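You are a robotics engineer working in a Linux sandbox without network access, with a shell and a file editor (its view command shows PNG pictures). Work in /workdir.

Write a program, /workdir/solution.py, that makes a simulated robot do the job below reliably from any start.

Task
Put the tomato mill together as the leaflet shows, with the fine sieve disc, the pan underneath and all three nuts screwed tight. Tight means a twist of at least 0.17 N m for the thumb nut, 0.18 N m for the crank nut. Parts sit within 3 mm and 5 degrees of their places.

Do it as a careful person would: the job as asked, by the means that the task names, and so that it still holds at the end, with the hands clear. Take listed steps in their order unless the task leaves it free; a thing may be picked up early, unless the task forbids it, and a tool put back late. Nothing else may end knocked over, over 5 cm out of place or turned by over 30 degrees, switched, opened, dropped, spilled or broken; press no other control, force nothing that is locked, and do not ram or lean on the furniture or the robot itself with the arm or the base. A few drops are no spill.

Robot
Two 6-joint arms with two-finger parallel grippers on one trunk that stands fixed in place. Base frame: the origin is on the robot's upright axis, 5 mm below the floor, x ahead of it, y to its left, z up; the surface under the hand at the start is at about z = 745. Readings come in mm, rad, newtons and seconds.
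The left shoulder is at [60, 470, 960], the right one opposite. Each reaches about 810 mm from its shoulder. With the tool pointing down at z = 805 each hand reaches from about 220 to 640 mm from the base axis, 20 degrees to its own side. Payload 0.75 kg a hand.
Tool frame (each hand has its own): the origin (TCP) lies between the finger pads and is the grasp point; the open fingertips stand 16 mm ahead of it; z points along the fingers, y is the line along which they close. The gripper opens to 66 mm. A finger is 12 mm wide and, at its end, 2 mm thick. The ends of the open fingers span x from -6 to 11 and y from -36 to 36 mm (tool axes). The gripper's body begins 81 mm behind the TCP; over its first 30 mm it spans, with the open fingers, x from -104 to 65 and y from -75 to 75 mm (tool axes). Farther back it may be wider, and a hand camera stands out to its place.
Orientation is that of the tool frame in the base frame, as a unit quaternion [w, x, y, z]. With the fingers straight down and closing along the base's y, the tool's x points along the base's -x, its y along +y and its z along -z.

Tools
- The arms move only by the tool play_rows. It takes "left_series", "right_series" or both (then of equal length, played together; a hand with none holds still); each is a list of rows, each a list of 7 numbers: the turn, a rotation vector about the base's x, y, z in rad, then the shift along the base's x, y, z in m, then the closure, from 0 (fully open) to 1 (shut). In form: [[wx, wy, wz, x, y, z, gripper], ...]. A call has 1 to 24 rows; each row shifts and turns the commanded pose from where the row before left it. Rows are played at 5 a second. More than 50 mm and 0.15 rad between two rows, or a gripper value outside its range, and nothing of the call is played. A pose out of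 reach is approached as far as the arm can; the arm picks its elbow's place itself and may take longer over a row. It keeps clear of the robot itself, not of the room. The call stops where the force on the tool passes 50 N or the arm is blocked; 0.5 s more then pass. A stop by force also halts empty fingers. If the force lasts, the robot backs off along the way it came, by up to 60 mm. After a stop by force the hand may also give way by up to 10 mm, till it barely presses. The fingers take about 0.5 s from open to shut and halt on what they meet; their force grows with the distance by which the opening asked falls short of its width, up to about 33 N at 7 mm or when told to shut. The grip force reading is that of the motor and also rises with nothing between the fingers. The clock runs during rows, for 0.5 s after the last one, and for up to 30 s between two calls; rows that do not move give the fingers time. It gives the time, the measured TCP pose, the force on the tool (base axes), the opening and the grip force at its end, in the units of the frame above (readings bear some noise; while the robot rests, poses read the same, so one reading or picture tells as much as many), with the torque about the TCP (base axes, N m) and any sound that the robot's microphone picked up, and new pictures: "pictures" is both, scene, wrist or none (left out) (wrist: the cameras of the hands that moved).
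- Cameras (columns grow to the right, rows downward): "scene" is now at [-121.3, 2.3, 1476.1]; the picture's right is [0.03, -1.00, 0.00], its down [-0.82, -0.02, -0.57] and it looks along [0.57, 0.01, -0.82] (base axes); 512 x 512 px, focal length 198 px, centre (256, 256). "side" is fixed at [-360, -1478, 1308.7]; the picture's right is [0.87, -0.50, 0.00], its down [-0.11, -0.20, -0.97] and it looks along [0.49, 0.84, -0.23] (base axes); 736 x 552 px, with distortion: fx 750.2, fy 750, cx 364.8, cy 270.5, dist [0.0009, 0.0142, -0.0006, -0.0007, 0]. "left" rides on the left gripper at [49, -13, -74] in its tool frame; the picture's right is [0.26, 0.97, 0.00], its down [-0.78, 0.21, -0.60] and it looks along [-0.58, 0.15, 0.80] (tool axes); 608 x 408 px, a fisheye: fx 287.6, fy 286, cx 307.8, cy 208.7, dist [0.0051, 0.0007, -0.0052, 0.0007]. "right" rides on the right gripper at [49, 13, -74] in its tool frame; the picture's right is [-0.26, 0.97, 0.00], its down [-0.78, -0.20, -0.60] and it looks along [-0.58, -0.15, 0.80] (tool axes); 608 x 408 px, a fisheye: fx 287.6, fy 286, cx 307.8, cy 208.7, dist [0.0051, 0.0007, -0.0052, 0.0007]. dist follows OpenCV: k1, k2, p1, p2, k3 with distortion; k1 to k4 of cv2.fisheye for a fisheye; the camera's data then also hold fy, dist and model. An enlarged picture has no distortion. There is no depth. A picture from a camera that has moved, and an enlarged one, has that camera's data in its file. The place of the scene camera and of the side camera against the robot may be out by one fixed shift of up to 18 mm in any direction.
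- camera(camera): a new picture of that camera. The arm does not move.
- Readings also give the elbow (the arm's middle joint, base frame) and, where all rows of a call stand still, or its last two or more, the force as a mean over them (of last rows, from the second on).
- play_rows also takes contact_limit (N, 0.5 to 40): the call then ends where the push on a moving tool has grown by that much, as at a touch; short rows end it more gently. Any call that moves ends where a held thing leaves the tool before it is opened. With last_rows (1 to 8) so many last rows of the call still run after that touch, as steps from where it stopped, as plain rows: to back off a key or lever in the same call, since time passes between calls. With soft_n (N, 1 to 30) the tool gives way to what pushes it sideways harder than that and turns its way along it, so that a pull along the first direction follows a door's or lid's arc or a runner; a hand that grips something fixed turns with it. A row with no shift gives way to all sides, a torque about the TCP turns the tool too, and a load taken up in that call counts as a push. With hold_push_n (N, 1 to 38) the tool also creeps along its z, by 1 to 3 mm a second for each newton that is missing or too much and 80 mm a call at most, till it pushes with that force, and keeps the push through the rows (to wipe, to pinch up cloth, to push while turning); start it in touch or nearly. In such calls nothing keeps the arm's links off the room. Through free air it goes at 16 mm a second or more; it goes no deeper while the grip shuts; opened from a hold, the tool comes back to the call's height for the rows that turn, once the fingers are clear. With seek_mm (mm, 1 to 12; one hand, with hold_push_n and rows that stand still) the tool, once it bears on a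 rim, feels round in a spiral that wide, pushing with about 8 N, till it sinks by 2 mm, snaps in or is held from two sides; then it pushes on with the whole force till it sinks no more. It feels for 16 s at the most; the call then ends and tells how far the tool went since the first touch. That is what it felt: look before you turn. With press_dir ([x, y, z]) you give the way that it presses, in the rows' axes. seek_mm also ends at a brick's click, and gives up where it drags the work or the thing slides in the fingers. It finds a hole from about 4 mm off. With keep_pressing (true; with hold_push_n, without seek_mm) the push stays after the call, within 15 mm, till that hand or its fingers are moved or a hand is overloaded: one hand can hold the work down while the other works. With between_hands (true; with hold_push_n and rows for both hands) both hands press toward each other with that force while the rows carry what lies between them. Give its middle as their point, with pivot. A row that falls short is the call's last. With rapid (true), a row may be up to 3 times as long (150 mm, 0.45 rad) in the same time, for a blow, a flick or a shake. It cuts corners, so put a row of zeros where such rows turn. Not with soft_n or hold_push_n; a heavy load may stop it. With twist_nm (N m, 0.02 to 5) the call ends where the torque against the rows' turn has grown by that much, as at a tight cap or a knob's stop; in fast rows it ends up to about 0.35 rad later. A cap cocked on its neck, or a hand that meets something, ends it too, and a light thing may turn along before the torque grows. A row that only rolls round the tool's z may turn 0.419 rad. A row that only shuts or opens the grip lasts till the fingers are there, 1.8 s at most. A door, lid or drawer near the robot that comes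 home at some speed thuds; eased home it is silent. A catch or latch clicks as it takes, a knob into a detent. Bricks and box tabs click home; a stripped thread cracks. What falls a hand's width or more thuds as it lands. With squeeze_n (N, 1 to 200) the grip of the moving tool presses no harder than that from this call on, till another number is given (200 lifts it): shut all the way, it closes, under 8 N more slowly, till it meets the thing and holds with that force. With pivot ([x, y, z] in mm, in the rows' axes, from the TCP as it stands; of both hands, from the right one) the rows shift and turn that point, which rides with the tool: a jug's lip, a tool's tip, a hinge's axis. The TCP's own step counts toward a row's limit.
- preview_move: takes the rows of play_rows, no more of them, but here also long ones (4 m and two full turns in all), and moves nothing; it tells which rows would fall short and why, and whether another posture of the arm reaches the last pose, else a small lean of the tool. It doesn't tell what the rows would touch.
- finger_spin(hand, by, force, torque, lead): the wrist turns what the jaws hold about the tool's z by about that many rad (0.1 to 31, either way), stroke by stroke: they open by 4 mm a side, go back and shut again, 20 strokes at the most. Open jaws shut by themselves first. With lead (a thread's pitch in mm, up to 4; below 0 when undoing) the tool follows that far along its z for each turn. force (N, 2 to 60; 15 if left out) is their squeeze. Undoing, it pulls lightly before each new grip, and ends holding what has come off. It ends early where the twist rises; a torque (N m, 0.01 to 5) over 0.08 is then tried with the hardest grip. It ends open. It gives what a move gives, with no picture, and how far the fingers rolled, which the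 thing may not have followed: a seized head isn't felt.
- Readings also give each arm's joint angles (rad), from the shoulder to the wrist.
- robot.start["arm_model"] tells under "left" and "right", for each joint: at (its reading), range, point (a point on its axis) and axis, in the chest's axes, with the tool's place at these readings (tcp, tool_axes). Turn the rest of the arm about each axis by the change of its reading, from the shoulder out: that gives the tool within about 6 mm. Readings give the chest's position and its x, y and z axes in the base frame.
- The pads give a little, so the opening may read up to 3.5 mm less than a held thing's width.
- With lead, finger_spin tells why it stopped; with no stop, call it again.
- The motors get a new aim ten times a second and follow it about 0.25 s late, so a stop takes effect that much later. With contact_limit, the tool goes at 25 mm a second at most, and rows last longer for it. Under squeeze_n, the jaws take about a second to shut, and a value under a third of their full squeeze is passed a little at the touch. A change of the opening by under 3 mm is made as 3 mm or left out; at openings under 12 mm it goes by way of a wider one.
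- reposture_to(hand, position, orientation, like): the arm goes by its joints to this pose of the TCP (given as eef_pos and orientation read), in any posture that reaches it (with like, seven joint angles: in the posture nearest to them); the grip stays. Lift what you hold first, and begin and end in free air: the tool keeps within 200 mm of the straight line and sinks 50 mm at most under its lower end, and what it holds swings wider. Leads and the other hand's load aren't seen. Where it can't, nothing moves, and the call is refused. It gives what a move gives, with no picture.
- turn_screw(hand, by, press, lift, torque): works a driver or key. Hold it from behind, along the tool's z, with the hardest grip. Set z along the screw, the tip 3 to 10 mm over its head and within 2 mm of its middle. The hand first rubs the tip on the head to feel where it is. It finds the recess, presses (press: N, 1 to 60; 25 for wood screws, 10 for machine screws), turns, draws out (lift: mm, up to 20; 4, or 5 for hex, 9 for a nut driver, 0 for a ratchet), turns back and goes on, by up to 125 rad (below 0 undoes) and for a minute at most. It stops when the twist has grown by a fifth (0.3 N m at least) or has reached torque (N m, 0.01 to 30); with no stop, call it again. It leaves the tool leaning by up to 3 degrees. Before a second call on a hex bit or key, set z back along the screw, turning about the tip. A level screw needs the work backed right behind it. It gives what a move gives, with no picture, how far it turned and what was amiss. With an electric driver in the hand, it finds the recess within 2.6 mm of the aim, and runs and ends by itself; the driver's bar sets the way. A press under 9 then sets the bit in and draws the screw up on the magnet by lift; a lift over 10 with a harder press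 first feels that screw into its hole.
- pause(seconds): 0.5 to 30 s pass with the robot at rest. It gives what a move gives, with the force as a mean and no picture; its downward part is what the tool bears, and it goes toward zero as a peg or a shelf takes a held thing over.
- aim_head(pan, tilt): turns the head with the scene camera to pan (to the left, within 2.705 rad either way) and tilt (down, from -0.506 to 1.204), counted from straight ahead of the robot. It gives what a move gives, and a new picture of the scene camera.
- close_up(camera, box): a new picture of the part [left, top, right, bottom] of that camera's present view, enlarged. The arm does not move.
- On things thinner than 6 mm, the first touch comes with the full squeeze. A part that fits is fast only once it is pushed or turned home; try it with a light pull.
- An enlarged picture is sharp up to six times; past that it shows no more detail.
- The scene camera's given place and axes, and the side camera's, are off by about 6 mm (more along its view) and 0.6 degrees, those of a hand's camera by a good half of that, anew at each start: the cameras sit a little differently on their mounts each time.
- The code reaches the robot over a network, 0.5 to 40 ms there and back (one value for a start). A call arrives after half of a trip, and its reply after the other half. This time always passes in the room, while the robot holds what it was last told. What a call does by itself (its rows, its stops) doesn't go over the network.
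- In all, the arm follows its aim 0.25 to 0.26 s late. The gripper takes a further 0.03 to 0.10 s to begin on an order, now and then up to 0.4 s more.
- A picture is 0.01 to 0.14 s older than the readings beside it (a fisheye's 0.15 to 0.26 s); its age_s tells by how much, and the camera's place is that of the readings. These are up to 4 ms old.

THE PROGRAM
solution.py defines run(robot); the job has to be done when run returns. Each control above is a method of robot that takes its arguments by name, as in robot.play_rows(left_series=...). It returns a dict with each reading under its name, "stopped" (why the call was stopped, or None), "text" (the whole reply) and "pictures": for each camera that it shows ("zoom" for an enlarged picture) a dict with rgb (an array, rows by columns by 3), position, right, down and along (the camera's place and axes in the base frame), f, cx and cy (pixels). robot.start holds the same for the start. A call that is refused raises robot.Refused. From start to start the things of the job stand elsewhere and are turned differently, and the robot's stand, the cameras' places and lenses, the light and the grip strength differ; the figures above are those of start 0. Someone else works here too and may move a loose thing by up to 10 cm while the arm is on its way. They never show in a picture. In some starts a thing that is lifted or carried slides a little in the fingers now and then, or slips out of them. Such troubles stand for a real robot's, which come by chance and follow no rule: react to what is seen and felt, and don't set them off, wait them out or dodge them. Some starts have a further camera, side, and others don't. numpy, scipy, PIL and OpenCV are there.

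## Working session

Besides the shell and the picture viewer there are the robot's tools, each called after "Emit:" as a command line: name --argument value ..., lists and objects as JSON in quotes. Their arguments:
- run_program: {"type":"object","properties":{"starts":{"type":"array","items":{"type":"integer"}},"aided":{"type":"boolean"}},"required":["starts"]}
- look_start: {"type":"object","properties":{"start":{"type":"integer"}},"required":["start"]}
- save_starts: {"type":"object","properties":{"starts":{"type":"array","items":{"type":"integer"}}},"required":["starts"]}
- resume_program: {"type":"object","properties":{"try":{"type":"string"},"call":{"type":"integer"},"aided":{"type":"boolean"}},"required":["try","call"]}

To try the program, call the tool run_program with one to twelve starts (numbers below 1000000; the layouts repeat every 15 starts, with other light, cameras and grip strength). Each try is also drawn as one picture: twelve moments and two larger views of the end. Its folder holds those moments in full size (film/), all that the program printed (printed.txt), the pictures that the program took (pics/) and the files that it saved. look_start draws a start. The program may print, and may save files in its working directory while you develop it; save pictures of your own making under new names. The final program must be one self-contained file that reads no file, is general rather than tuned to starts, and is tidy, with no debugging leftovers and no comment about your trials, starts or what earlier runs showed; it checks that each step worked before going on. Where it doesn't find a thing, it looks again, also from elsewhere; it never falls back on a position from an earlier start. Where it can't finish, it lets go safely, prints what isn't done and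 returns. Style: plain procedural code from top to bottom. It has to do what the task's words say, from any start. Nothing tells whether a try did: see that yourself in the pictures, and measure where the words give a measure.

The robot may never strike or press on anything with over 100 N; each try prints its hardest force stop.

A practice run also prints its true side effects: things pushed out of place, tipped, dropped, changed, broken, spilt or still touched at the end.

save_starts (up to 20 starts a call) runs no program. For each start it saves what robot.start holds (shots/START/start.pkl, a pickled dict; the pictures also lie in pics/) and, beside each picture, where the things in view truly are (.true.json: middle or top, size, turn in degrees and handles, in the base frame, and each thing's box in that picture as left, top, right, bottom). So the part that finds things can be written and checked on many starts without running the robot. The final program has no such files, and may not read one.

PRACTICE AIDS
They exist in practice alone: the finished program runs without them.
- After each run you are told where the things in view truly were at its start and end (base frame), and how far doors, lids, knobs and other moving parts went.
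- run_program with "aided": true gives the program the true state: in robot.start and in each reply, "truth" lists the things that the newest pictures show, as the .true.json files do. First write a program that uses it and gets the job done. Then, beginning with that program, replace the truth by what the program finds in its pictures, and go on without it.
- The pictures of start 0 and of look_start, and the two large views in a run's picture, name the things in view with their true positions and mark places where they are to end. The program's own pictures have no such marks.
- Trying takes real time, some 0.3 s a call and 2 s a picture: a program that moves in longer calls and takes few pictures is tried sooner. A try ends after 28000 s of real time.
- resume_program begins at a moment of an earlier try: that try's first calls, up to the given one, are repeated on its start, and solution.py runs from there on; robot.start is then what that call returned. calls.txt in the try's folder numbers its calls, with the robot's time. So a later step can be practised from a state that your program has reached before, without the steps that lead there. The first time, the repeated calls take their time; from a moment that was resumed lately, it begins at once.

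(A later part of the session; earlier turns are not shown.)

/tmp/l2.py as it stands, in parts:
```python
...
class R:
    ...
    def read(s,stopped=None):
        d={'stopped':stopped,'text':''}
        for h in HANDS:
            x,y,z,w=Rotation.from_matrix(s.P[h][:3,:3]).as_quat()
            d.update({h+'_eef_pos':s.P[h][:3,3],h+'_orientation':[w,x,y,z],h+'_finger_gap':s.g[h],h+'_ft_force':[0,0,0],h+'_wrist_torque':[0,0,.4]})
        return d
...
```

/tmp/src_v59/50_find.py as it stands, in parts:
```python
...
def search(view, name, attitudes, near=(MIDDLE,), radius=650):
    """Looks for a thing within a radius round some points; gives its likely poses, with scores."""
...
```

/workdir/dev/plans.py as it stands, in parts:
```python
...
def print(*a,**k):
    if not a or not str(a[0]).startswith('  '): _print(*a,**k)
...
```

```bash
cd /workdir && cat > /tmp/a59.py <<'E'
import glob,re,numpy as np,sys
for d in sorted(glob.glob('runs/%s_start*'%sys.argv[1])):
    L=open(d+'/out.txt').read().split('\n')
    print('==',d[5:],end=' ')
    z=None
    for l in L:
        m=re.search(r'TIGHTEN (\[.*\]) (\S+)',l)
        if m: t=eval(m.group(1)); print('T%.2f(%.2f)'%(float(m.group(2)),np.mean(t[-8:])),end=' ')
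        if 'is tight' in l: print('|',end=' ')
        if 'Trying' in l and z is not None: print(l[5:60],end=' ')
        m=re.search(r'GRIPZ (\S+)',l)
        if m: z=float(m.group(1))
        m=re.search(r'OVER (\w+) nut (\[.*\])(.*)',l)
        if m:
            t=np.array(eval(m.group(2))); print('OVER',[round(float(t[i:i+4].mean()),2) for i in range(0,len(t)-1,4)],m.group(3),end=' ')
        m=re.search(r'YAW (end|first|stroke|overdone).* crank-mill (\S+) crank-rotor (\S+) nut-rotor (\S+) .* z (\S+)',l)
        if m:
            g=[x.replace('.0','') for x in m.groups()]
            if g[0]=='stroke': print('(%s,%s,%s)'%(g[1],g[2],'' if z is None else '%.0f'%(float(g[4])-z)),end=' ')
            else: print('\n    ',g[0],'c-m',g[1],'c-r',g[2],'n',g[3],end=' '); z=None
    print()
E
python3 /tmp/a59.py 059
```

```text
== 059_start33 T0.28(0.30) | T0.30(0.26) | (-1,0,) (-2,0,-1) (-3,0,-1) (-5,0,-1) (-4,1,-1) (-5,1,-2) (-6,3,-1) (-4,5,-0) T0.33(0.28) | 
     first c-m 1 c-r 4 n -129 (1,5,) T0.58(0.30) | 
     end c-m 2 c-r 5 n -143 OVER [0.02, 0.1, 0.14, 0.12, 0.15, 0.13]   
     overdone c-m -8 c-r 5 n -161 
== 059_start47 T0.17(0.30) | T0.61(0.27) | (-3,0,) (-3,0,-1) (-6,0,-3) (-6,0,-1) (-7,0,-1) (-7,0,-1) (-7,0,-2) (-8,1,-2) (-4,1,-1) T0.29(0.29) | 
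     first c-m 0 c-r 2 n 97 (-1,1,) T1.50(0.30) | 
     end c-m 0 c-r 2 n 24 OVER [0.01, 0.14, 0.21, 0.25, 0.29, 0.27]   
     overdone c-m -12 c-r 2 n 16 
== 059_start49 T0.86(0.12) | T0.84(0.11) T0.89(0.12) T0.94(0.11) | (-2,0,) (-3,0,-2) (-5,0,-2) (-6,0,-1) (-6,1,-2) (-7,0,-1) (-7,1,-1) (-7,1,-1) T0.94(0.30) | 
     first c-m 0 c-r 1 n 85 (1,1,) T2.09(0.29) | 
     end c-m 1 c-r 3 n -9 OVER [0.01, 0.11, 0.17, 0.24, 0.22, 0.26]   
     overdone c-m -12 c-r 3 n -10 
== 059_start53 T0.22(0.29) | T0.23(0.29) | T0.33(0.31) | (-3,0,) (-6,0,-1) (-6,0,-1) (-7,0,-1) (-6,1,-1) (-6,1,-1) (-7,0,-1) (-7,1,-1) (-6,3,-1) (-5,3,-0) T0.35(0.30) | 
     first c-m 2 c-r 3 n 78 (1,3,) T0.48(0.28) | 
     end c-m 2 c-r 3 n 62 OVER [0.03, 0.1, 0.14, 0.15, 0.14, 0.17]   
     overdone c-m -7 c-r 4 n 44 
== 059_start54 T0.10(0.29) | T0.05(0.29) | (0,0,) (-1,0,-1) (-1,0,-1) (-2,0,-1) (-3,0,-1) (-4,0,-1) (-4,0,-1) (-4,1,-1) (-1,4,-1) T1.59(0.31) | 
     first c-m 0 c-r 4 n 93 (0,4,) T0.30(0.29) | 
     end c-m 3 c-r 4 n 85 OVER [0.03, 0.21, 0.33, 0.34, 0.35, 0.34]   
     overdone c-m -9 c-r 5 n 69 
== 059_start55 T0.21(0.29) | T0.43(0.29) | (-2,0,) (-3,0,-1) (-3,0,-1) (-6,0,-2) (-6,0,-1) (-7,0,-1) (-7,0,-1) (-6,2,-2) (-6,2,-0) T0.30(0.29) | 
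     first c-m 1 c-r 2 n 45 (-2,2,) T0.50(0.29) | 
     end c-m 1 c-r 2 n 27 OVER [0.01, 0.11, 0.14, 0.17, 0.24, 0.22]   
     overdone c-m -11 c-r 2 n 19 
== 059_start56 T0.13(0.29) | T0.18(0.30) | (-2,0,) (-3,0,-1) (-4,1,-1) (-4,0,-1) (-5,2,-1) (-5,1,-1) (-5,4,-2) (-1,5,-0) T1.91(0.31) | 
     first c-m 1 c-r 5 n -119 (0,6,) T0.17(0.26) | 
     end c-m 0 c-r 5 n -122 OVER [0.04, 0.25, 0.53, 0.55, 0.62, 0.72, 0.78]   
     overdone c-m -12 c-r 6 n -125 
== 059_start59 T0.73(0.12) | T0.97(0.11) | (0,0,) (-2,0,-1) (-2,0,-1) (-3,0,-1) (-5,0,-1) (-4,1,-2) (-4,0,-1) T0.24(0.29) | 
     first c-m 2 c-r 1 n 130 (0,1,) T1.99(0.30) | 
     end c-m 2 c-r 1 n 27 OVER [0.02, 0.11, 0.24, 0.21, 0.27, 0.3]   
     overdone c-m -11 c-r 2 n 23 
== 059_start62 T0.15(0.30) | T0.25(0.28) | (-6,0,) (-6,0,-2) (-5,0,-2) (-6,0,-1) (-6,0,-1) (-6,0,-1) (-7,0,-2) (-9,0,-2) (-5,0,-1) T0.37(0.27) | 
     first c-m 0 c-r 0 n 97 (-2,0,) T1.09(0.19) | 
     end c-m 1 c-r 1 n 64 OVER [0.05, 0.18, 0.18, 0.18, 0.19, 0.22]   
     overdone c-m -10 c-r 1 n 46 
== 059_start63 T0.02(0.29) | T0.09(0.31) | (-2,0,) (-4,0,-2) (-5,0,-2) (-6,0,-2) (-6,0,-1) (-6,0,-2) (-5,2,-2) (-5,3,-1) T0.35(0.29) | 
     first c-m 1 c-r 2 n -118 (-1,3,) T1.37(0.29) | 
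     end c-m 0 c-r 4 n 174 OVER [0.06, 0.18, 0.28, 0.28, 0.3, 0.3]   
     overdone c-m -9 c-r 3 n 155 
== 059_start64 T0.90(0.10) T0.40(0.26) | T1.03(0.11) T0.53(0.20) | (0,0,) (-4,0,-4) (-4,0,-1) (-4,0,-2) (-4,0,-2) (-5,0,-2) (-5,1,-4) (-4,2,-2) T0.70(0.30) | 
     first c-m 2 c-r 2 n 10 (0,3,) T2.24(0.17) (-11,3,-0) T1.01(0.08) | 
     end c-m 1 c-r 3 n -88 OVER [0.0, 0.09, 0.18, 0.2, 0.21, 0.22]   
     overdone c-m -10 c-r 4 n -89 
== 059_start65 T0.77(0.09) T0.57(0.20) | T1.03(0.10) T0.67(0.13) T0.13(0.29) | (-2,0,) (-5,0,-2) (-4,0,-2) (-5,0,-1) (-4,0,-1) (-5,0,-2) (-5,0,-2) (-4,1,-3) (-6,1,-3) T0.97(0.10) (-10,2,-0) T1.79(0.31) | 
     first c-m -1 c-r 3 n 169 (-1,3,) T0.90(0.31) | 
     end c-m 2 c-r 4 n 146 OVER [0.01, 0.1, 0.18, 0.23, 0.27, 0.29]   
     overdone c-m -11 c-r 3 n 136 
```

```bash
cd /workdir && ls src dev && wc -l src/*
```

```text
dev:
audit.py
base0.py
build.sh
caltest.py
creep.py
data.py
devtools.py
dims.py
drop.py
dry.py
dry2.py
e1.py
e10.py
e11.py
e2.py
e3.py
e4.py
e5.py
e6.py
e7.py
e8.py
e9.py
ed.py
fall.py
fetch.py
final.py
fitkin.py
fric.py
full.py
kin.py
kin0.py
lags.py
lay.py
log.py
low.py
mont.py
nuts.py
off.py
ortho.py
plane.py
plane1.py
plane2.py
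plans.py
plot.py
recal.py
rel.py
res.sh
sfm.py
show.py
shows.py
slid.sh
stateat.py
stock.py
tab.py
tq.py
trace.py
yaws.py
yl.sh

src:
10_arm.py
20_camera.py
30_shapes.py
31_parts.py
40_see.py
50_find.py
60_handle.py
70_steps.py
80_run.py
  314 src/10_arm.py
  196 src/20_camera.py
   78 src/30_shapes.py
   32 src/31_parts.py
  249 src/40_see.py
  133 src/50_find.py
  486 src/60_handle.py
  281 src/70_steps.py
   58 src/80_run.py
 1827 total
```

```bash
cd /workdir && grep -n "^def " src/70_steps.py src/8*.py src/9*.py 2>/dev/null
```

```text
src/70_steps.py:7:def check_seat(cameras, name, seat, within=3.):
src/70_steps.py:21:def bring(hand, T):
src/70_steps.py:32:def fit_pan(hand='left'):
src/70_steps.py:77:def fit_part(name, hand, seat, free):
src/70_steps.py:103:def over(T, hand='right'):
src/70_steps.py:108:def hover(T, hand='right'):
src/70_steps.py:116:def turn_crank(hand='right'):
src/70_steps.py:140:def at_front(height, turn=0):
src/70_steps.py:145:def hold_back(name, hand='left'):
src/70_steps.py:161:def stand_back(name, hand='left'):
src/70_steps.py:170:def start_nut(name, tip, hand='right'):
src/70_steps.py:182:def nut_on(name, tip):
src/70_steps.py:192:def grip_nut(name, T, hand='right'):
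src/70_steps.py:208:def bear_on(name, hand='right'):
src/70_steps.py:219:def tighten(hand='right'):
src/70_steps.py:234:def screw_down(name, T, seat, resisted=False, hand='right'):
src/70_steps.py:269:def fit_nut(name, tip, seat):
src/70_steps.py:275:def retighten(name, seat):
src/80_run.py:1:def crank_seat():
src/80_run.py:22:def persist(step):
src/80_run.py:41:def run(robot):
```

```bash
cd /workdir && sed -n 100,281p src/70_steps.py && cat src/80_run.py
```

```text
    check_seat(HANDS, name, seat, 4 if name in ('spring', 'crank') else 3)


def over(T, hand='right'):
    """The upright tool round a nut or hub, rolled as it is now."""
    return tool_pose(T[:3, 3] + 19 * UP, heading_of(tool(hand)))


def hover(T, hand='right'):
    jaws(hand, 50)
    pose = tool_pose(T[:3, 3] + 55 * UP, bearing(T[:3, 3] - SHOULDER[hand]))
    travel(hand, eased(hand, pose), 0 if norm((pose - tool(hand))[:2, 3]) < 20 else OVER_ALL)
    play(hand, [], rest=1)
    see_mill_from_both_sides()


def turn_crank(hand='right'):
    """Turns the crank by its hub till the knob is almost at the front, where the left hand can take it."""
    watch()
    for _ in range(4):
        hover(on_part('crank', 0))
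        views = [look(camera, on_part('crank', 15)[:3, 3], 70) for camera in HANDS]
        poses = [T @ SAG for T in turned(on_part('crank', 0), range(0, 360, 2))]
        T = best_fit(views, 'crank', [scan(views, SHAPES['crank'], poses, 2, 1)[1], poses[0]], LYING, 0.45)[1]
        S['fitted']['crank'] = inv(S['mill']) @ T
        angle = wrap(yaw_of(S['fitted']['crank']) + 14)
        if abs(angle) < 6:
            return
        move(hand, over(raised(T, 38)), speed=10)
        roll(hand, -np.radians(angle) / 2)
        jaws(hand, 36)
        move(hand, over(raised(T, 3)), speed=8)
        settle(hand, over(raised(T, 3)))
        jaws(hand, 0, 20)
        S['fitted']['crank'] = S['fitted']['crank'] @ rz(-angle)
        roll(hand, joints(hand)[5] + np.radians(angle), 0.15, twist_nm=0.25)
        let_go(hand)
    raise Trouble('the crank does not turn to the front')


def at_front(height, turn=0):
    """The almost level tool at the mill's front, where the crank's knob is to be."""
    return S['mill'] @ rz(turn) @ tool_pose(np.array([-63, 0, height]) * S['scale'], 0, 78, 180)


def hold_back(name, hand='left'):
    """Keeps the work from turning along with a nut: presses on the mill's rim, or bars the way of the crank's knob.
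    The knob is left loose between the fingers, since a nut on a pinched crank feels tight too early."""
    grip = at_front(KNOB_HEIGHT if name == 'crank nut' else 168)
    move(hand, raised(grip @ shift(0, 0, -120), 35), straight=False)
    move(hand, grip @ shift(0, 0, -50), grip, speed=12)
    settle(hand, grip, 1.5, 2, 2)
    if name != 'crank nut':
        move(hand, raised(grip, -35), speed=4, touching=True)
        print('  pressed', ps(inv(S['mill']) @ tool(hand)), S['now']['left_ft_force'])  # DEV
    elif abs(jaws(hand, 0, 15) - 20 * S['scale']) > 4:
        raise Trouble("the fingers did not get round the crank's knob")
    else:
        jaws(hand, 29)


def stand_back(name, hand='left'):
    """Takes the hand off the work. A knob between its fingers is first led to the very front."""
    if name == 'crank nut':
        jaws(hand, 23 * S['scale'])
        settle(hand, at_front(KNOB_HEIGHT, 2), 1, 2, 2)
    let_go(hand, 66)
    move(hand, raised(tool(hand), 10), raised(tool(hand) @ shift(0, 0, -90), 10), speed=15, rest=1)


def start_nut(name, tip, hand='right'):
    """Sets a nut on the tip of its thread and gives its pose there."""
    take(hand, name, tip())
    grip = inv(S['held'][hand])
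    bring(hand, raised(facing(hand, name, tip(), grip), 35))
    top = facing(hand, name, see(HANDS, 'tip', tip(), [0.01, 0.01, 0.01, 2, 2, 1], 2), grip)
    insert(hand, lambda: raised(top, -4.8), 14, 2.8)
    T = tool(hand) @ S['held'][hand]
    let_go(hand, 42)
    return shift(T[:3, 3])


def nut_on(name, tip):
    """The pose of the nut on a thread, or None if the thread is bare."""
    hover(tip())
    views = [look_at(camera, name, raised(tip(), -8), 15) for camera in HANDS]
    T = scan(views, SHAPES[name], [raised(tip(), -depth) for depth in range(3, 14)], 3, 0.75, in_the_way(name))[1]
    found, T = fit(views, SHAPES[name], T, [0.1, 0.1, 0.1, 3, 3, 1], in_the_way(name))
    print('  nut on', round(found, 2), ps(inv(S['mill']) @ T))  # DEV
    return T if found > 0.55 else None


def grip_nut(name, T, hand='right'):
    """Rolls the open hand back round a nut and grips it lightly. Sightings from opposite sides give its middle."""
    let_go(hand, 42)
    middles, least = [], 0.42 if name == 'crank nut' else 0.5
    for angle in (np.pi - 2.75, -2.75):
        roll(hand, angle)
        views = [look_at(camera, name, T, 12) for camera in (hand, 'left')]
        T = best_fit(views, name, [scanned(views[:1], name, T, 10), T], [0.1, 0.1, 0.1, 3, 3, 1], least)[1]
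        middles.append(T[:3, 3])
    T = shift(np.mean(middles, 0))
    settle(hand, over(T), 0.5, 1.5, point=(0, 0, 10), tries=5)
    if jaws(hand, 0, 22 if name == 'crank nut' else 14) < 18:
        raise Trouble('the fingers missed the %s' % name)
    return T


def bear_on(name, hand='right'):
    """Readies the hand to follow a nut down for one stroke. The crank nut is pressed with a few newtons, which
    brakes the rotor on the disc: else the rotor turns along till its square sits askew in the crank."""
    if name == 'crank nut':
        q, lead = joints(hand), S['lag'][hand].copy()
        lead[1:3] = slack(q)[1, 1:3] + [0.008, 0.012]
        play(hand, [q + lead])
    else:
        nudge(hand, -inv(jacobian(hand, (0, 0, 0)))[:, 5] * [0, 1, 1, 0, 0, 0])


def tighten(hand='right'):
    """Twists with the hardest grip, till the wrist reads ample torque or the torque has stopped growing, as when
    the fingers slide round the nut. Gives the torque that was kept up over three readings."""
    jaws(hand, 0)
    grew_at, torques, kept = joints(hand)[5], [0, 0], 0
    while kept < 0.32 and joints(hand)[5] < grew_at + 0.5 and len(torques) < 150:
        play(hand, [joints(hand) + S['lag'][hand] + [0, 0, 0, 0, 0, 0.014 if torques[-1] > 0.2 else 0.02]])
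        torques.append(S['now'][hand + '_wrist_torque'][2])
        torque = max(np.mean(torques[-3:]), torques[-1] - 0.08)
        if torque > kept:
            kept, grew_at = torque, joints(hand)[5]
    print('  TIGHTEN', torques[2:], round(joints(hand)[5] + 2.75, 3), gap(hand))  # DEV
    return kept


def screw_down(name, T, seat, resisted=False, hand='right'):
    """Screws a nut down its thread stroke by stroke, from its pose T, and tightens it."""
    move(hand, over(T), speed=8)
    save_state('set%d' % S['done'])  # DEV
    hold_back(name)
    left, wanted = np.inf, 0.3
    for _ in range(20):
        T = grip_nut(name, T)
        before, left = left, (T - seat())[2, 3]
        resisted = resisted or left > before - 0.3
        print('  left', round(left, 1), gap(hand), gap('left'))  # DEV
        if resisted and left < 1.5:
            torque = tighten()
            if torque >= wanted:
                print('The %s is tight: the wrist reads %.2f N m.' % (name, torque))
                break
            if torque > 0.17:
                wanted = max(wanted - 0.02, 0.22)
                continue
        firm = resisted and left >= 1.5
        if resisted:
            jaws(hand, 0, 200 if firm else 14)
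        bear_on(name)
        resisted = not roll(hand, 2.8, 0.3 if left > 2.2 else 0.12, twist_nm=0.16 if firm else 0.08)
        T = raised(T, 0 if resisted else -0.9)
    else:
        raise Trouble('the %s does not come tight' % name)
    let_go(hand, 50)
    move(hand, eased(hand, raised(tool(hand), 40)), speed=12)
    stand_back(name)
    see_mill_from_both_sides()
    S['let go'] = [(name, seat())]
    check_seat(HANDS, name, seat)


def fit_nut(name, tip, seat):
    watch()
    T = nut_on(name, tip) if S['attempt'] and 'right' not in S['held'] else None
    screw_down(name, start_nut(name, tip) if T is None else T, seat)


def retighten(name, seat):
    """Tightens a nut once more: it goes slack as the part under it settles after the hands have let go."""
    S['fitted'].pop(name, None)
    watch()
    hover(raised(seat(), 10))
    screw_down(name, seat(), seat, resisted=True)

def crank_seat():
    """On the rotor's square, in the quarter turn that suits the right arm."""
    seat = on_part('rotor', 79)
    return seat @ rz(90 * round(wrap(45 - yaw_of(seat)) / 90))


STEPS = (
    ('pan', fit_pan),
    ('fine sieve disc', lambda: fit_part('disc', 'left', lambda: on_mill(75.3), 14)),
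    ('rotor', lambda: fit_part('rotor', 'right', lambda: on_part('disc', 3.6), 26)),
    ('spring', lambda: fit_part('spring', 'right', lambda: on_part('rotor', 75, -41), 78)),
    ('cross bar', lambda: fit_part('bar', 'right', lambda: on_mill(145.7), 42)),
    ('first thumb nut', lambda: fit_nut('thumb nut', lambda: on_mill(164.4, -STUD), lambda: on_mill(153.2, -STUD))),
    ('second thumb nut', lambda: fit_nut('thumb nut', lambda: on_mill(164.4, STUD), lambda: on_mill(153.2, STUD))),
    ('crank', lambda: fit_part('crank', 'right', crank_seat, 31)),
    ('knob to the front', turn_crank),
    ('crank nut', lambda: fit_nut('crank nut', lambda: on_part('crank', 6, 15.5), lambda: on_part('crank', 6, 5.5))),
    ('last twist of the crank nut', lambda: retighten('crank nut', lambda: on_part('crank', 6, 5.5))),
)


def persist(step):
    """Tries a step several times, drawing back and looking afresh after each failure."""
    for S['attempt'] in range(10):
        try:
            if S['attempt']:
                if S['attempt'] % 2 == 0 or any(map(has_slid, HANDS)):
                    clear_away()
                park('right')
                park('left')
                find_mill()
            fetch_mill()
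            return step()
        except Trouble as trouble:
            print('Trying again, as %s.' % trouble)
            save_state('trouble%d_%d' % (S['done'], S['attempt']))  # DEV
            if S['attempt'] >= globals().get('PATIENCE', 9): break  # DEV
    raise Trouble('a step failed again and again')


def run(robot):
    S.update(scale=1.02, missed=0, stops=0, done=0, loose={}, tried={}, fitted={}, held={}, holding={}, width={})
    S.update({'taken from': {}, 'let go': []})
    try:
        if 'BLOB' in globals(): load_state(robot)  # DEV
        else:  # DEV
            take_stock(calibrate(robot))
        for _, step in STEPS[S['done']:globals().get('LAST')]:
            save_state(str(S['done']))  # DEV
            persist(step)
            S['done'] += 1
    except Trouble as trouble:
        print('Giving up, as %s. Not done: %s.' % (trouble, ', '.join(name for name, _ in STEPS[S['done']:])))
    for _ in range(3):
        try:
            return clear_away()
        except Trouble as trouble:
            print('While clearing away, %s.' % trouble)
```

```bash
cd /workdir && cat dev/audit.py && cat /tmp/a59.py; cat dev/build.sh dev/res.sh dev/yaws.py
```

```text
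_run=run
def yaws(tag):
    d={}
    for cam in ('scene','left'):
        for t in S['robot'].camera(camera=cam).get('truth',[]):
            n=t['name']
            if n=='thumb nut': n+=' A' if t['centre'][0]<290 else ' B'
            d[n]=(t.get('yaw'),t.get('tilt'))
        if all(n in d for n in ('crank','paddle rotor','crank nut','mill frame')): break
    g=lambda n:(d.get(n,(np.nan,))[0])
    print('  YAW',tag,'crank-mill',wrap(g('crank')-g('mill frame')),'crank-rotor',wrap(g('crank')-g('paddle rotor'),90),'nut-rotor',wrap(g('crank nut')-g('paddle rotor')),'A',wrap(g('thumb nut A')-g('mill frame')),'B',wrap(g('thumb nut B')-g('mill frame')),'z',round(tool('right')[2,3]-S['mill'][2,3],1))
def overdo(name):
    tq=[];start=joints('right')[5];heard=''
    while joints('right')[5]<start+0.45 and len(tq)<30:
        play('right',[joints('right')+S['lag']['right']+[0,0,0,0,0,0.02]])
        tq.append(S['now']['right_wrist_torque'][2]); heard+=''.join(l for l in S['now']['text'].split('\n') if 'heard' in l)
    print('  OVER',name,tq,heard)
_grip_nut=grip_nut
def grip_nut(name,T):
    if name=='crank nut': yaws('stroke')
    T=_grip_nut(name,T)
    if name=='crank nut': print('  GRIPZ',round(tool('right')[2,3]-S['mill'][2,3],1))
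    return T
_retighten=retighten
def retighten(*a):
    yaws('first'); _retighten(*a)
def main(robot):
    _run(robot)
    if S['done']<11: return
    yaws('end')
    name,seat='crank nut',lambda:on_part('crank',6,5.5)
    try:
        S['fitted'].pop(name,None)
        watch(); hover(raised(seat(),11))
        move('right',over(seat()),speed=8)
        hold_back(name)
        _grip_nut(name,seat()); jaws('right',0)
        overdo(name)
        yaws('overdone '+name)
        let_go('right',50); move('right',eased('right',raised(tool('right'),50)),speed=12)
        stand_back(name)
    except Trouble as t: print('audit trouble',t)
import glob,re,numpy as np,sys
for d in sorted(glob.glob('runs/%s_start*'%sys.argv[1])):
    L=open(d+'/out.txt').read().split('\n')
    print('==',d[5:],end=' ')
    z=None
    for l in L:
        m=re.search(r'TIGHTEN (\[.*\]) (\S+)',l)
        if m: t=eval(m.group(1)); print('T%.2f(%.2f)'%(float(m.group(2)),np.mean(t[-8:])),end=' ')
        if 'is tight' in l: print('|',end=' ')
        if 'Trying' in l and z is not None: print(l[5:60],end=' ')
        m=re.search(r'GRIPZ (\S+)',l)
        if m: z=float(m.group(1))
        m=re.search(r'OVER (\w+) nut (\[.*\])(.*)',l)
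        if m:
            t=np.array(eval(m.group(2))); print('OVER',[round(float(t[i:i+4].mean()),2) for i in range(0,len(t)-1,4)],m.group(3),end=' ')
        m=re.search(r'YAW (end|first|stroke|overdone).* crank-mill (\S+) crank-rotor (\S+) nut-rotor (\S+) .* z (\S+)',l)
        if m:
            g=[x.replace('.0','') for x in m.groups()]
            if g[0]=='stroke': print('(%s,%s,%s)'%(g[1],g[2],'' if z is None else '%.0f'%(float(g[4])-z)),end=' ')
            else: print('\n    ',g[0],'c-m',g[1],'c-r',g[2],'n',g[3],end=' '); z=None
    print()
#!/bin/sh
# usage: dev/build.sh mainfile  (mainfile defines main(robot))
cd /workdir
(cat src/[1-8]*.py; echo "np.set_printoptions(precision=3,suppress=True,linewidth=200)"; cat dev/devtools.py "$@" dev/log.py) > solution.py
python3 -m py_compile solution.py
#!/bin/sh
# usage: dev/res.sh RUN STATE MAINFILE : build a program that resumes from a saved state
cd /workdir
python3 - "$1" "$2" <<'P' > /tmp/blob.py
import sys,base64,pickle,glob
r,s=sys.argv[1].split('_');f='/workdir/runs/%03d_start%s/state_%s.pkl'%(int(r),s,sys.argv[2]);b=open(f,'rb').read()
print('BLOB=%r'%base64.b64encode(b).decode());print(f,'call',pickle.loads(b)['call'],file=sys.stderr)
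P
dev/build.sh /tmp/blob.py "$3"
def yaws(tag):
    d={t['name']:t for t in S['robot'].camera(camera='scene').get('truth',[])}
    if not all(n in d for n in ('crank','paddle rotor','crank nut','mill frame')): d.update({t['name']:t for t in S['robot'].camera(camera='left').get('truth',[])})
    g=lambda n:d.get(n,{}).get('yaw',np.nan)
    N=S['now']
    print('  YAW',tag,'c-m %.0f c-r %.0f n-r %.0f'%(wrap(g('crank')-g('mill frame')),wrap(g('crank')-g('paddle rotor'),90),wrap(g('crank nut')-g('paddle rotor'))),'roll %.1f'%np.degrees(joints('right')[5]),'tq',N['right_wrist_torque'][2],'tilt',[d.get(n,{}).get('tilt') for n in ('paddle rotor','crank')],'FL',N['left_ft_force'],'FR',N['right_ft_force'],gap('left'),gap('right'))
def step(a,rest=0):
    play('right',[joints('right')+S['lag']['right']+[0,0,0,0,0,a]],rest)
    h=''.join(l for l in S['now']['text'].split('\n') if 'heard' in l)
    return (S['now']['right_wrist_torque'][2],h) if h else S['now']['right_wrist_torque'][2]
```

```bash
cd /workdir && python3 /tmp/a59.py 059; for s in 33 53 54; do echo == $s; grep -h "TIGHTEN\|OVER" runs/059_start$s/out.txt | tail -4 | cut -c1-900; done
```

```text
== 059_start33 T0.28(0.30) | T0.30(0.26) | (-1,0,) (-2,0,-1) (-3,0,-1) (-5,0,-1) (-4,1,-1) (-5,1,-2) (-6,3,-1) (-4,5,-0) T0.33(0.28) | 
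     first c-m 1 c-r 4 n -129 (1,5,) T0.58(0.30) | 
     end c-m 2 c-r 5 n -143 OVER [0.02, 0.1, 0.14, 0.12, 0.15, 0.13]   
     overdone c-m -8 c-r 5 n -161 
== 059_start47 T0.17(0.30) | T0.61(0.27) | (-3,0,) (-3,0,-1) (-6,0,-3) (-6,0,-1) (-7,0,-1) (-7,0,-1) (-7,0,-2) (-8,1,-2) (-4,1,-1) T0.29(0.29) | 
     first c-m 0 c-r 2 n 97 (-1,1,) T1.50(0.30) | 
     end c-m 0 c-r 2 n 24 OVER [0.01, 0.14, 0.21, 0.25, 0.29, 0.27]   
     overdone c-m -12 c-r 2 n 16 
== 059_start49 T0.86(0.12) | T0.84(0.11) T0.89(0.12) T0.94(0.11) | (-2,0,) (-3,0,-2) (-5,0,-2) (-6,0,-1) (-6,1,-2) (-7,0,-1) (-7,1,-1) (-7,1,-1) T0.94(0.30) | 
     first c-m 0 c-r 1 n 85 (1,1,) T2.09(0.29) | 
     end c-m 1 c-r 3 n -9 OVER [0.01, 0.11, 0.17, 0.24, 0.22, 0.26]   
     overdone c-m -12 c-r 3 n -10 
== 059_start53 T0.22(0.29) | T0.23(0.29) | T0.33(0.31) | (-3,0,) (-6,0,-1) (-6,0,-1) (-7,0,-1) (-6,1,-1) (-6,1,-1) (-7,0,-1) (-7,1,-1) (-6,3,-1) (-5,3,-0) T0.35(0.30) | 
     first c-m 2 c-r 3 n 78 (1,3,) T0.48(0.28) | 
     end c-m 2 c-r 3 n 62 OVER [0.03, 0.1, 0.14, 0.15, 0.14, 0.17]   
     overdone c-m -7 c-r 4 n 44 
== 059_start54 T0.10(0.29) | T0.05(0.29) | (0,0,) (-1,0,-1) (-1,0,-1) (-2,0,-1) (-3,0,-1) (-4,0,-1) (-4,0,-1) (-4,1,-1) (-1,4,-1) T1.59(0.31) | 
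     first c-m 0 c-r 4 n 93 (0,4,) T0.30(0.29) | 
     end c-m 3 c-r 4 n 85 OVER [0.03, 0.21, 0.33, 0.34, 0.35, 0.34]   
     overdone c-m -9 c-r 5 n 69 
== 059_start55 T0.21(0.29) | T0.43(0.29) | (-2,0,) (-3,0,-1) (-3,0,-1) (-6,0,-2) (-6,0,-1) (-7,0,-1) (-7,0,-1) (-6,2,-2) (-6,2,-0) T0.30(0.29) | 
     first c-m 1 c-r 2 n 45 (-2,2,) T0.50(0.29) | 
     end c-m 1 c-r 2 n 27 OVER [0.01, 0.11, 0.14, 0.17, 0.24, 0.22]   
     overdone c-m -11 c-r 2 n 19 
== 059_start56 T0.13(0.29) | T0.18(0.30) | (-2,0,) (-3,0,-1) (-4,1,-1) (-4,0,-1) (-5,2,-1) (-5,1,-1) (-5,4,-2) (-1,5,-0) T1.91(0.31) | 
     first c-m 1 c-r 5 n -119 (0,6,) T0.17(0.26) | 
     end c-m 0 c-r 5 n -122 OVER [0.04, 0.25, 0.53, 0.55, 0.62, 0.72, 0.78]   
     overdone c-m -12 c-r 6 n -125 
== 059_start59 T0.73(0.12) | T0.97(0.11) | (0,0,) (-2,0,-1) (-2,0,-1) (-3,0,-1) (-5,0,-1) (-4,1,-2) (-4,0,-1) T0.24(0.29) | 
     first c-m 2 c-r 1 n 130 (0,1,) T1.99(0.30) | 
     end c-m 2 c-r 1 n 27 OVER [0.02, 0.11, 0.24, 0.21, 0.27, 0.3]   
     overdone c-m -11 c-r 2 n 23 
== 059_start62 T0.15(0.30) | T0.25(0.28) | (-6,0,) (-6,0,-2) (-5,0,-2) (-6,0,-1) (-6,0,-1) (-6,0,-1) (-7,0,-2) (-9,0,-2) (-5,0,-1) T0.37(0.27) | 
     first c-m 0 c-r 0 n 97 (-2,0,) T1.09(0.19) | 
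     end c-m 1 c-r 1 n 64 OVER [0.05, 0.18, 0.18, 0.18, 0.19, 0.22]   
     overdone c-m -10 c-r 1 n 46 
== 059_start63 T0.02(0.29) | T0.09(0.31) | (-2,0,) (-4,0,-2) (-5,0,-2) (-6,0,-2) (-6,0,-1) (-6,0,-2) (-5,2,-2) (-5,3,-1) T0.35(0.29) | 
     first c-m 1 c-r 2 n -118 (-1,3,) T1.37(0.29) | 
     end c-m 0 c-r 4 n 174 OVER [0.06, 0.18, 0.28, 0.28, 0.3, 0.3]   
     overdone c-m -9 c-r 3 n 155 
== 059_start64 T0.90(0.10) T0.40(0.26) | T1.03(0.11) T0.53(0.20) | (0,0,) (-4,0,-4) (-4,0,-1) (-4,0,-2) (-4,0,-2) (-5,0,-2) (-5,1,-4) (-4,2,-2) T0.70(0.30) | 
     first c-m 2 c-r 2 n 10 (0,3,) T2.24(0.17) (-11,3,-0) T1.01(0.08) | 
     end c-m 1 c-r 3 n -88 OVER [0.0, 0.09, 0.18, 0.2, 0.21, 0.22]   
     overdone c-m -10 c-r 4 n -89 
== 059_start65 T0.77(0.09) T0.57(0.20) | T1.03(0.10) T0.67(0.13) T0.13(0.29) | (-2,0,) (-5,0,-2) (-4,0,-2) (-5,0,-1) (-4,0,-1) (-5,0,-2) (-5,0,-2) (-4,1,-3) (-6,1,-3) T0.97(0.10) (-10,2,-0) T1.79(0.31) | 
     first c-m -1 c-r 3 n 169 (-1,3,) T0.90(0.31) | 
     end c-m 2 c-r 4 n 146 OVER [0.01, 0.1, 0.18, 0.23, 0.27, 0.29]   
     overdone c-m -11 c-r 3 n 136 
== 33
982   TIGHTEN [0.16, 0.15, 0.1, 0.07, 0.14, 0.12, 0.18, 0.15, 0.16, 0.21, 0.24, 0.24, 0.28, 0.17, 0.23, 0.31, 0.13, 0.22, 0.31, 0.4] 0.303 22.5
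1273   TIGHTEN [0.05, 0.1, 0.16, 0.14, 0.16, 0.14, 0.14, 0.19, 0.19, 0.17, 0.21, 0.26, 0.25, 0.21, 0.22, 0.26, 0.28, 0.29, 0.36, 0.3, 0.34] 0.331 23.8
1357   TIGHTEN [-0.04, 0.07, -0.01, 0.03, 0.05, 0.09, 0.1, 0.07, 0.1, 0.11, 0.14, 0.09, 0.05, 0.14, 0.21, 0.2, 0.21, 0.25, 0.23, 0.24, 0.28, 0.14, 0.28, 0.26, 0.18, 0.25, 0.25, 0.2, 0.22, 0.26, 0.32, 0.3, 0.28, 0.35, 0.28, 0.36] 0.584 23.8
1439   OVER crank nut [0.01, 0.02, 0.02, 0.03, 0.06, 0.12, 0.12, 0.12, 0.13, 0.15, 0.11, 0.16, 0.12, 0.12, 0.15, 0.1, 0.15, 0.15, 0.15, 0.16, 0.12, 0.18, 0.1, 0.11] 
== 53
1027   TIGHTEN [0.15, 0.28, 0.24, 0.16, 0.25, 0.13, 0.17, 0.13, 0.15, 0.18, 0.06, 0.16, 0.19, 0.22, 0.23, 0.25, 0.27, 0.3, 0.31, 0.3, 0.3, 0.35, 0.37] 0.334 22.6
1343   TIGHTEN [0.12, 0.1, 0.12, 0.19, 0.15, 0.15, 0.12, 0.24, 0.2, 0.22, 0.24, 0.19, 0.22, 0.22, 0.22, 0.27, 0.25, 0.27, 0.32, 0.3, 0.28, 0.34, 0.3, 0.34] 0.348 23.6
1417   TIGHTEN [-0.03, -0.01, 0.01, 0.01, 0.04, 0.1, 0.09, 0.12, 0.11, 0.11, 0.11, 0.13, 0.09, 0.18, 0.13, 0.12, 0.16, 0.22, 0.18, 0.24, 0.24, 0.21, 0.28, 0.26, 0.29, 0.29, 0.34, 0.33] 0.481 23.8
1498   OVER crank nut [0.12, 0.01, 0.02, -0.01, 0.07, 0.13, 0.09, 0.12, 0.14, 0.11, 0.19, 0.1, 0.19, 0.12, 0.17, 0.11, 0.15, 0.17, 0.11, 0.14, 0.19, 0.14, 0.2, 0.13] 
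== 54
835   TIGHTEN [0.13, 0.3, 0.3, 0.3, 0.3, 0.35, 0.32] 0.054 22.8
1219   TIGHTEN [0.0, 0.03, 0.04, 0.02, 0.1, 0.07, 0.09, 0.06, 0.1, 0.04, 0.1, 0.09, 0.09, 0.08, 0.09, 0.09, 0.13, 0.08, 0.1, 0.11, 0.1, 0.15, 0.17, 0.12, 0.13, 0.16, 0.15, 0.16, 0.13, 0.16, 0.19, 0.2, 0.18, 0.13, 0.16, 0.2, 0.16, 0.16, 0.16, 0.18, 0.17, 0.19, 0.21, 0.22, 0.18, 0.22, 0.24, 0.18, 0.17, 0.21, 0.17, 0.19, 0.23, 0.23, 0.18, 0.22, 0.25, 0.25, 0.25, 0.26, 0.25, 0.23, 0.27, 0.22, 0.27, 0.25, 0.28, 0.25, 0.25, 0.28, 0.26, 0.28, 0.26, 0.3, 0.32, 0.25, 0.27, 0.25, 0.21, 0.25, 0.27, 0.28, 0.24, 0.31, 0.29, 0.3, 0.3, 0.3, 0.3, 0.29, 0.33, 0.32, 0.28, 0.33, 0.33, 0.31] 1.588 24.0
1287   TIGHTEN [0.03, 0.01, 0.01, 0.01, 0.14, 0.16, 0.24, 0.24, 0.29, 0.31, 0.31, 0.26, 0.27, 0.21, 0.25, 0.34, 0.29, 0.32, 0.33, 0.31] 0.303 23.5
1370   OVER crank nut [0.05, 0.03, 0.03, 0.01, 0.11, 0.18, 0.24, 0.29, 0.33, 0.33, 0.31, 0.35, 0.32, 0.35, 0.34, 0.37, 0.34, 0.34, 0.36, 0.37, 0.37, 0.37, 0.31, 0.31, 0.39] 
```

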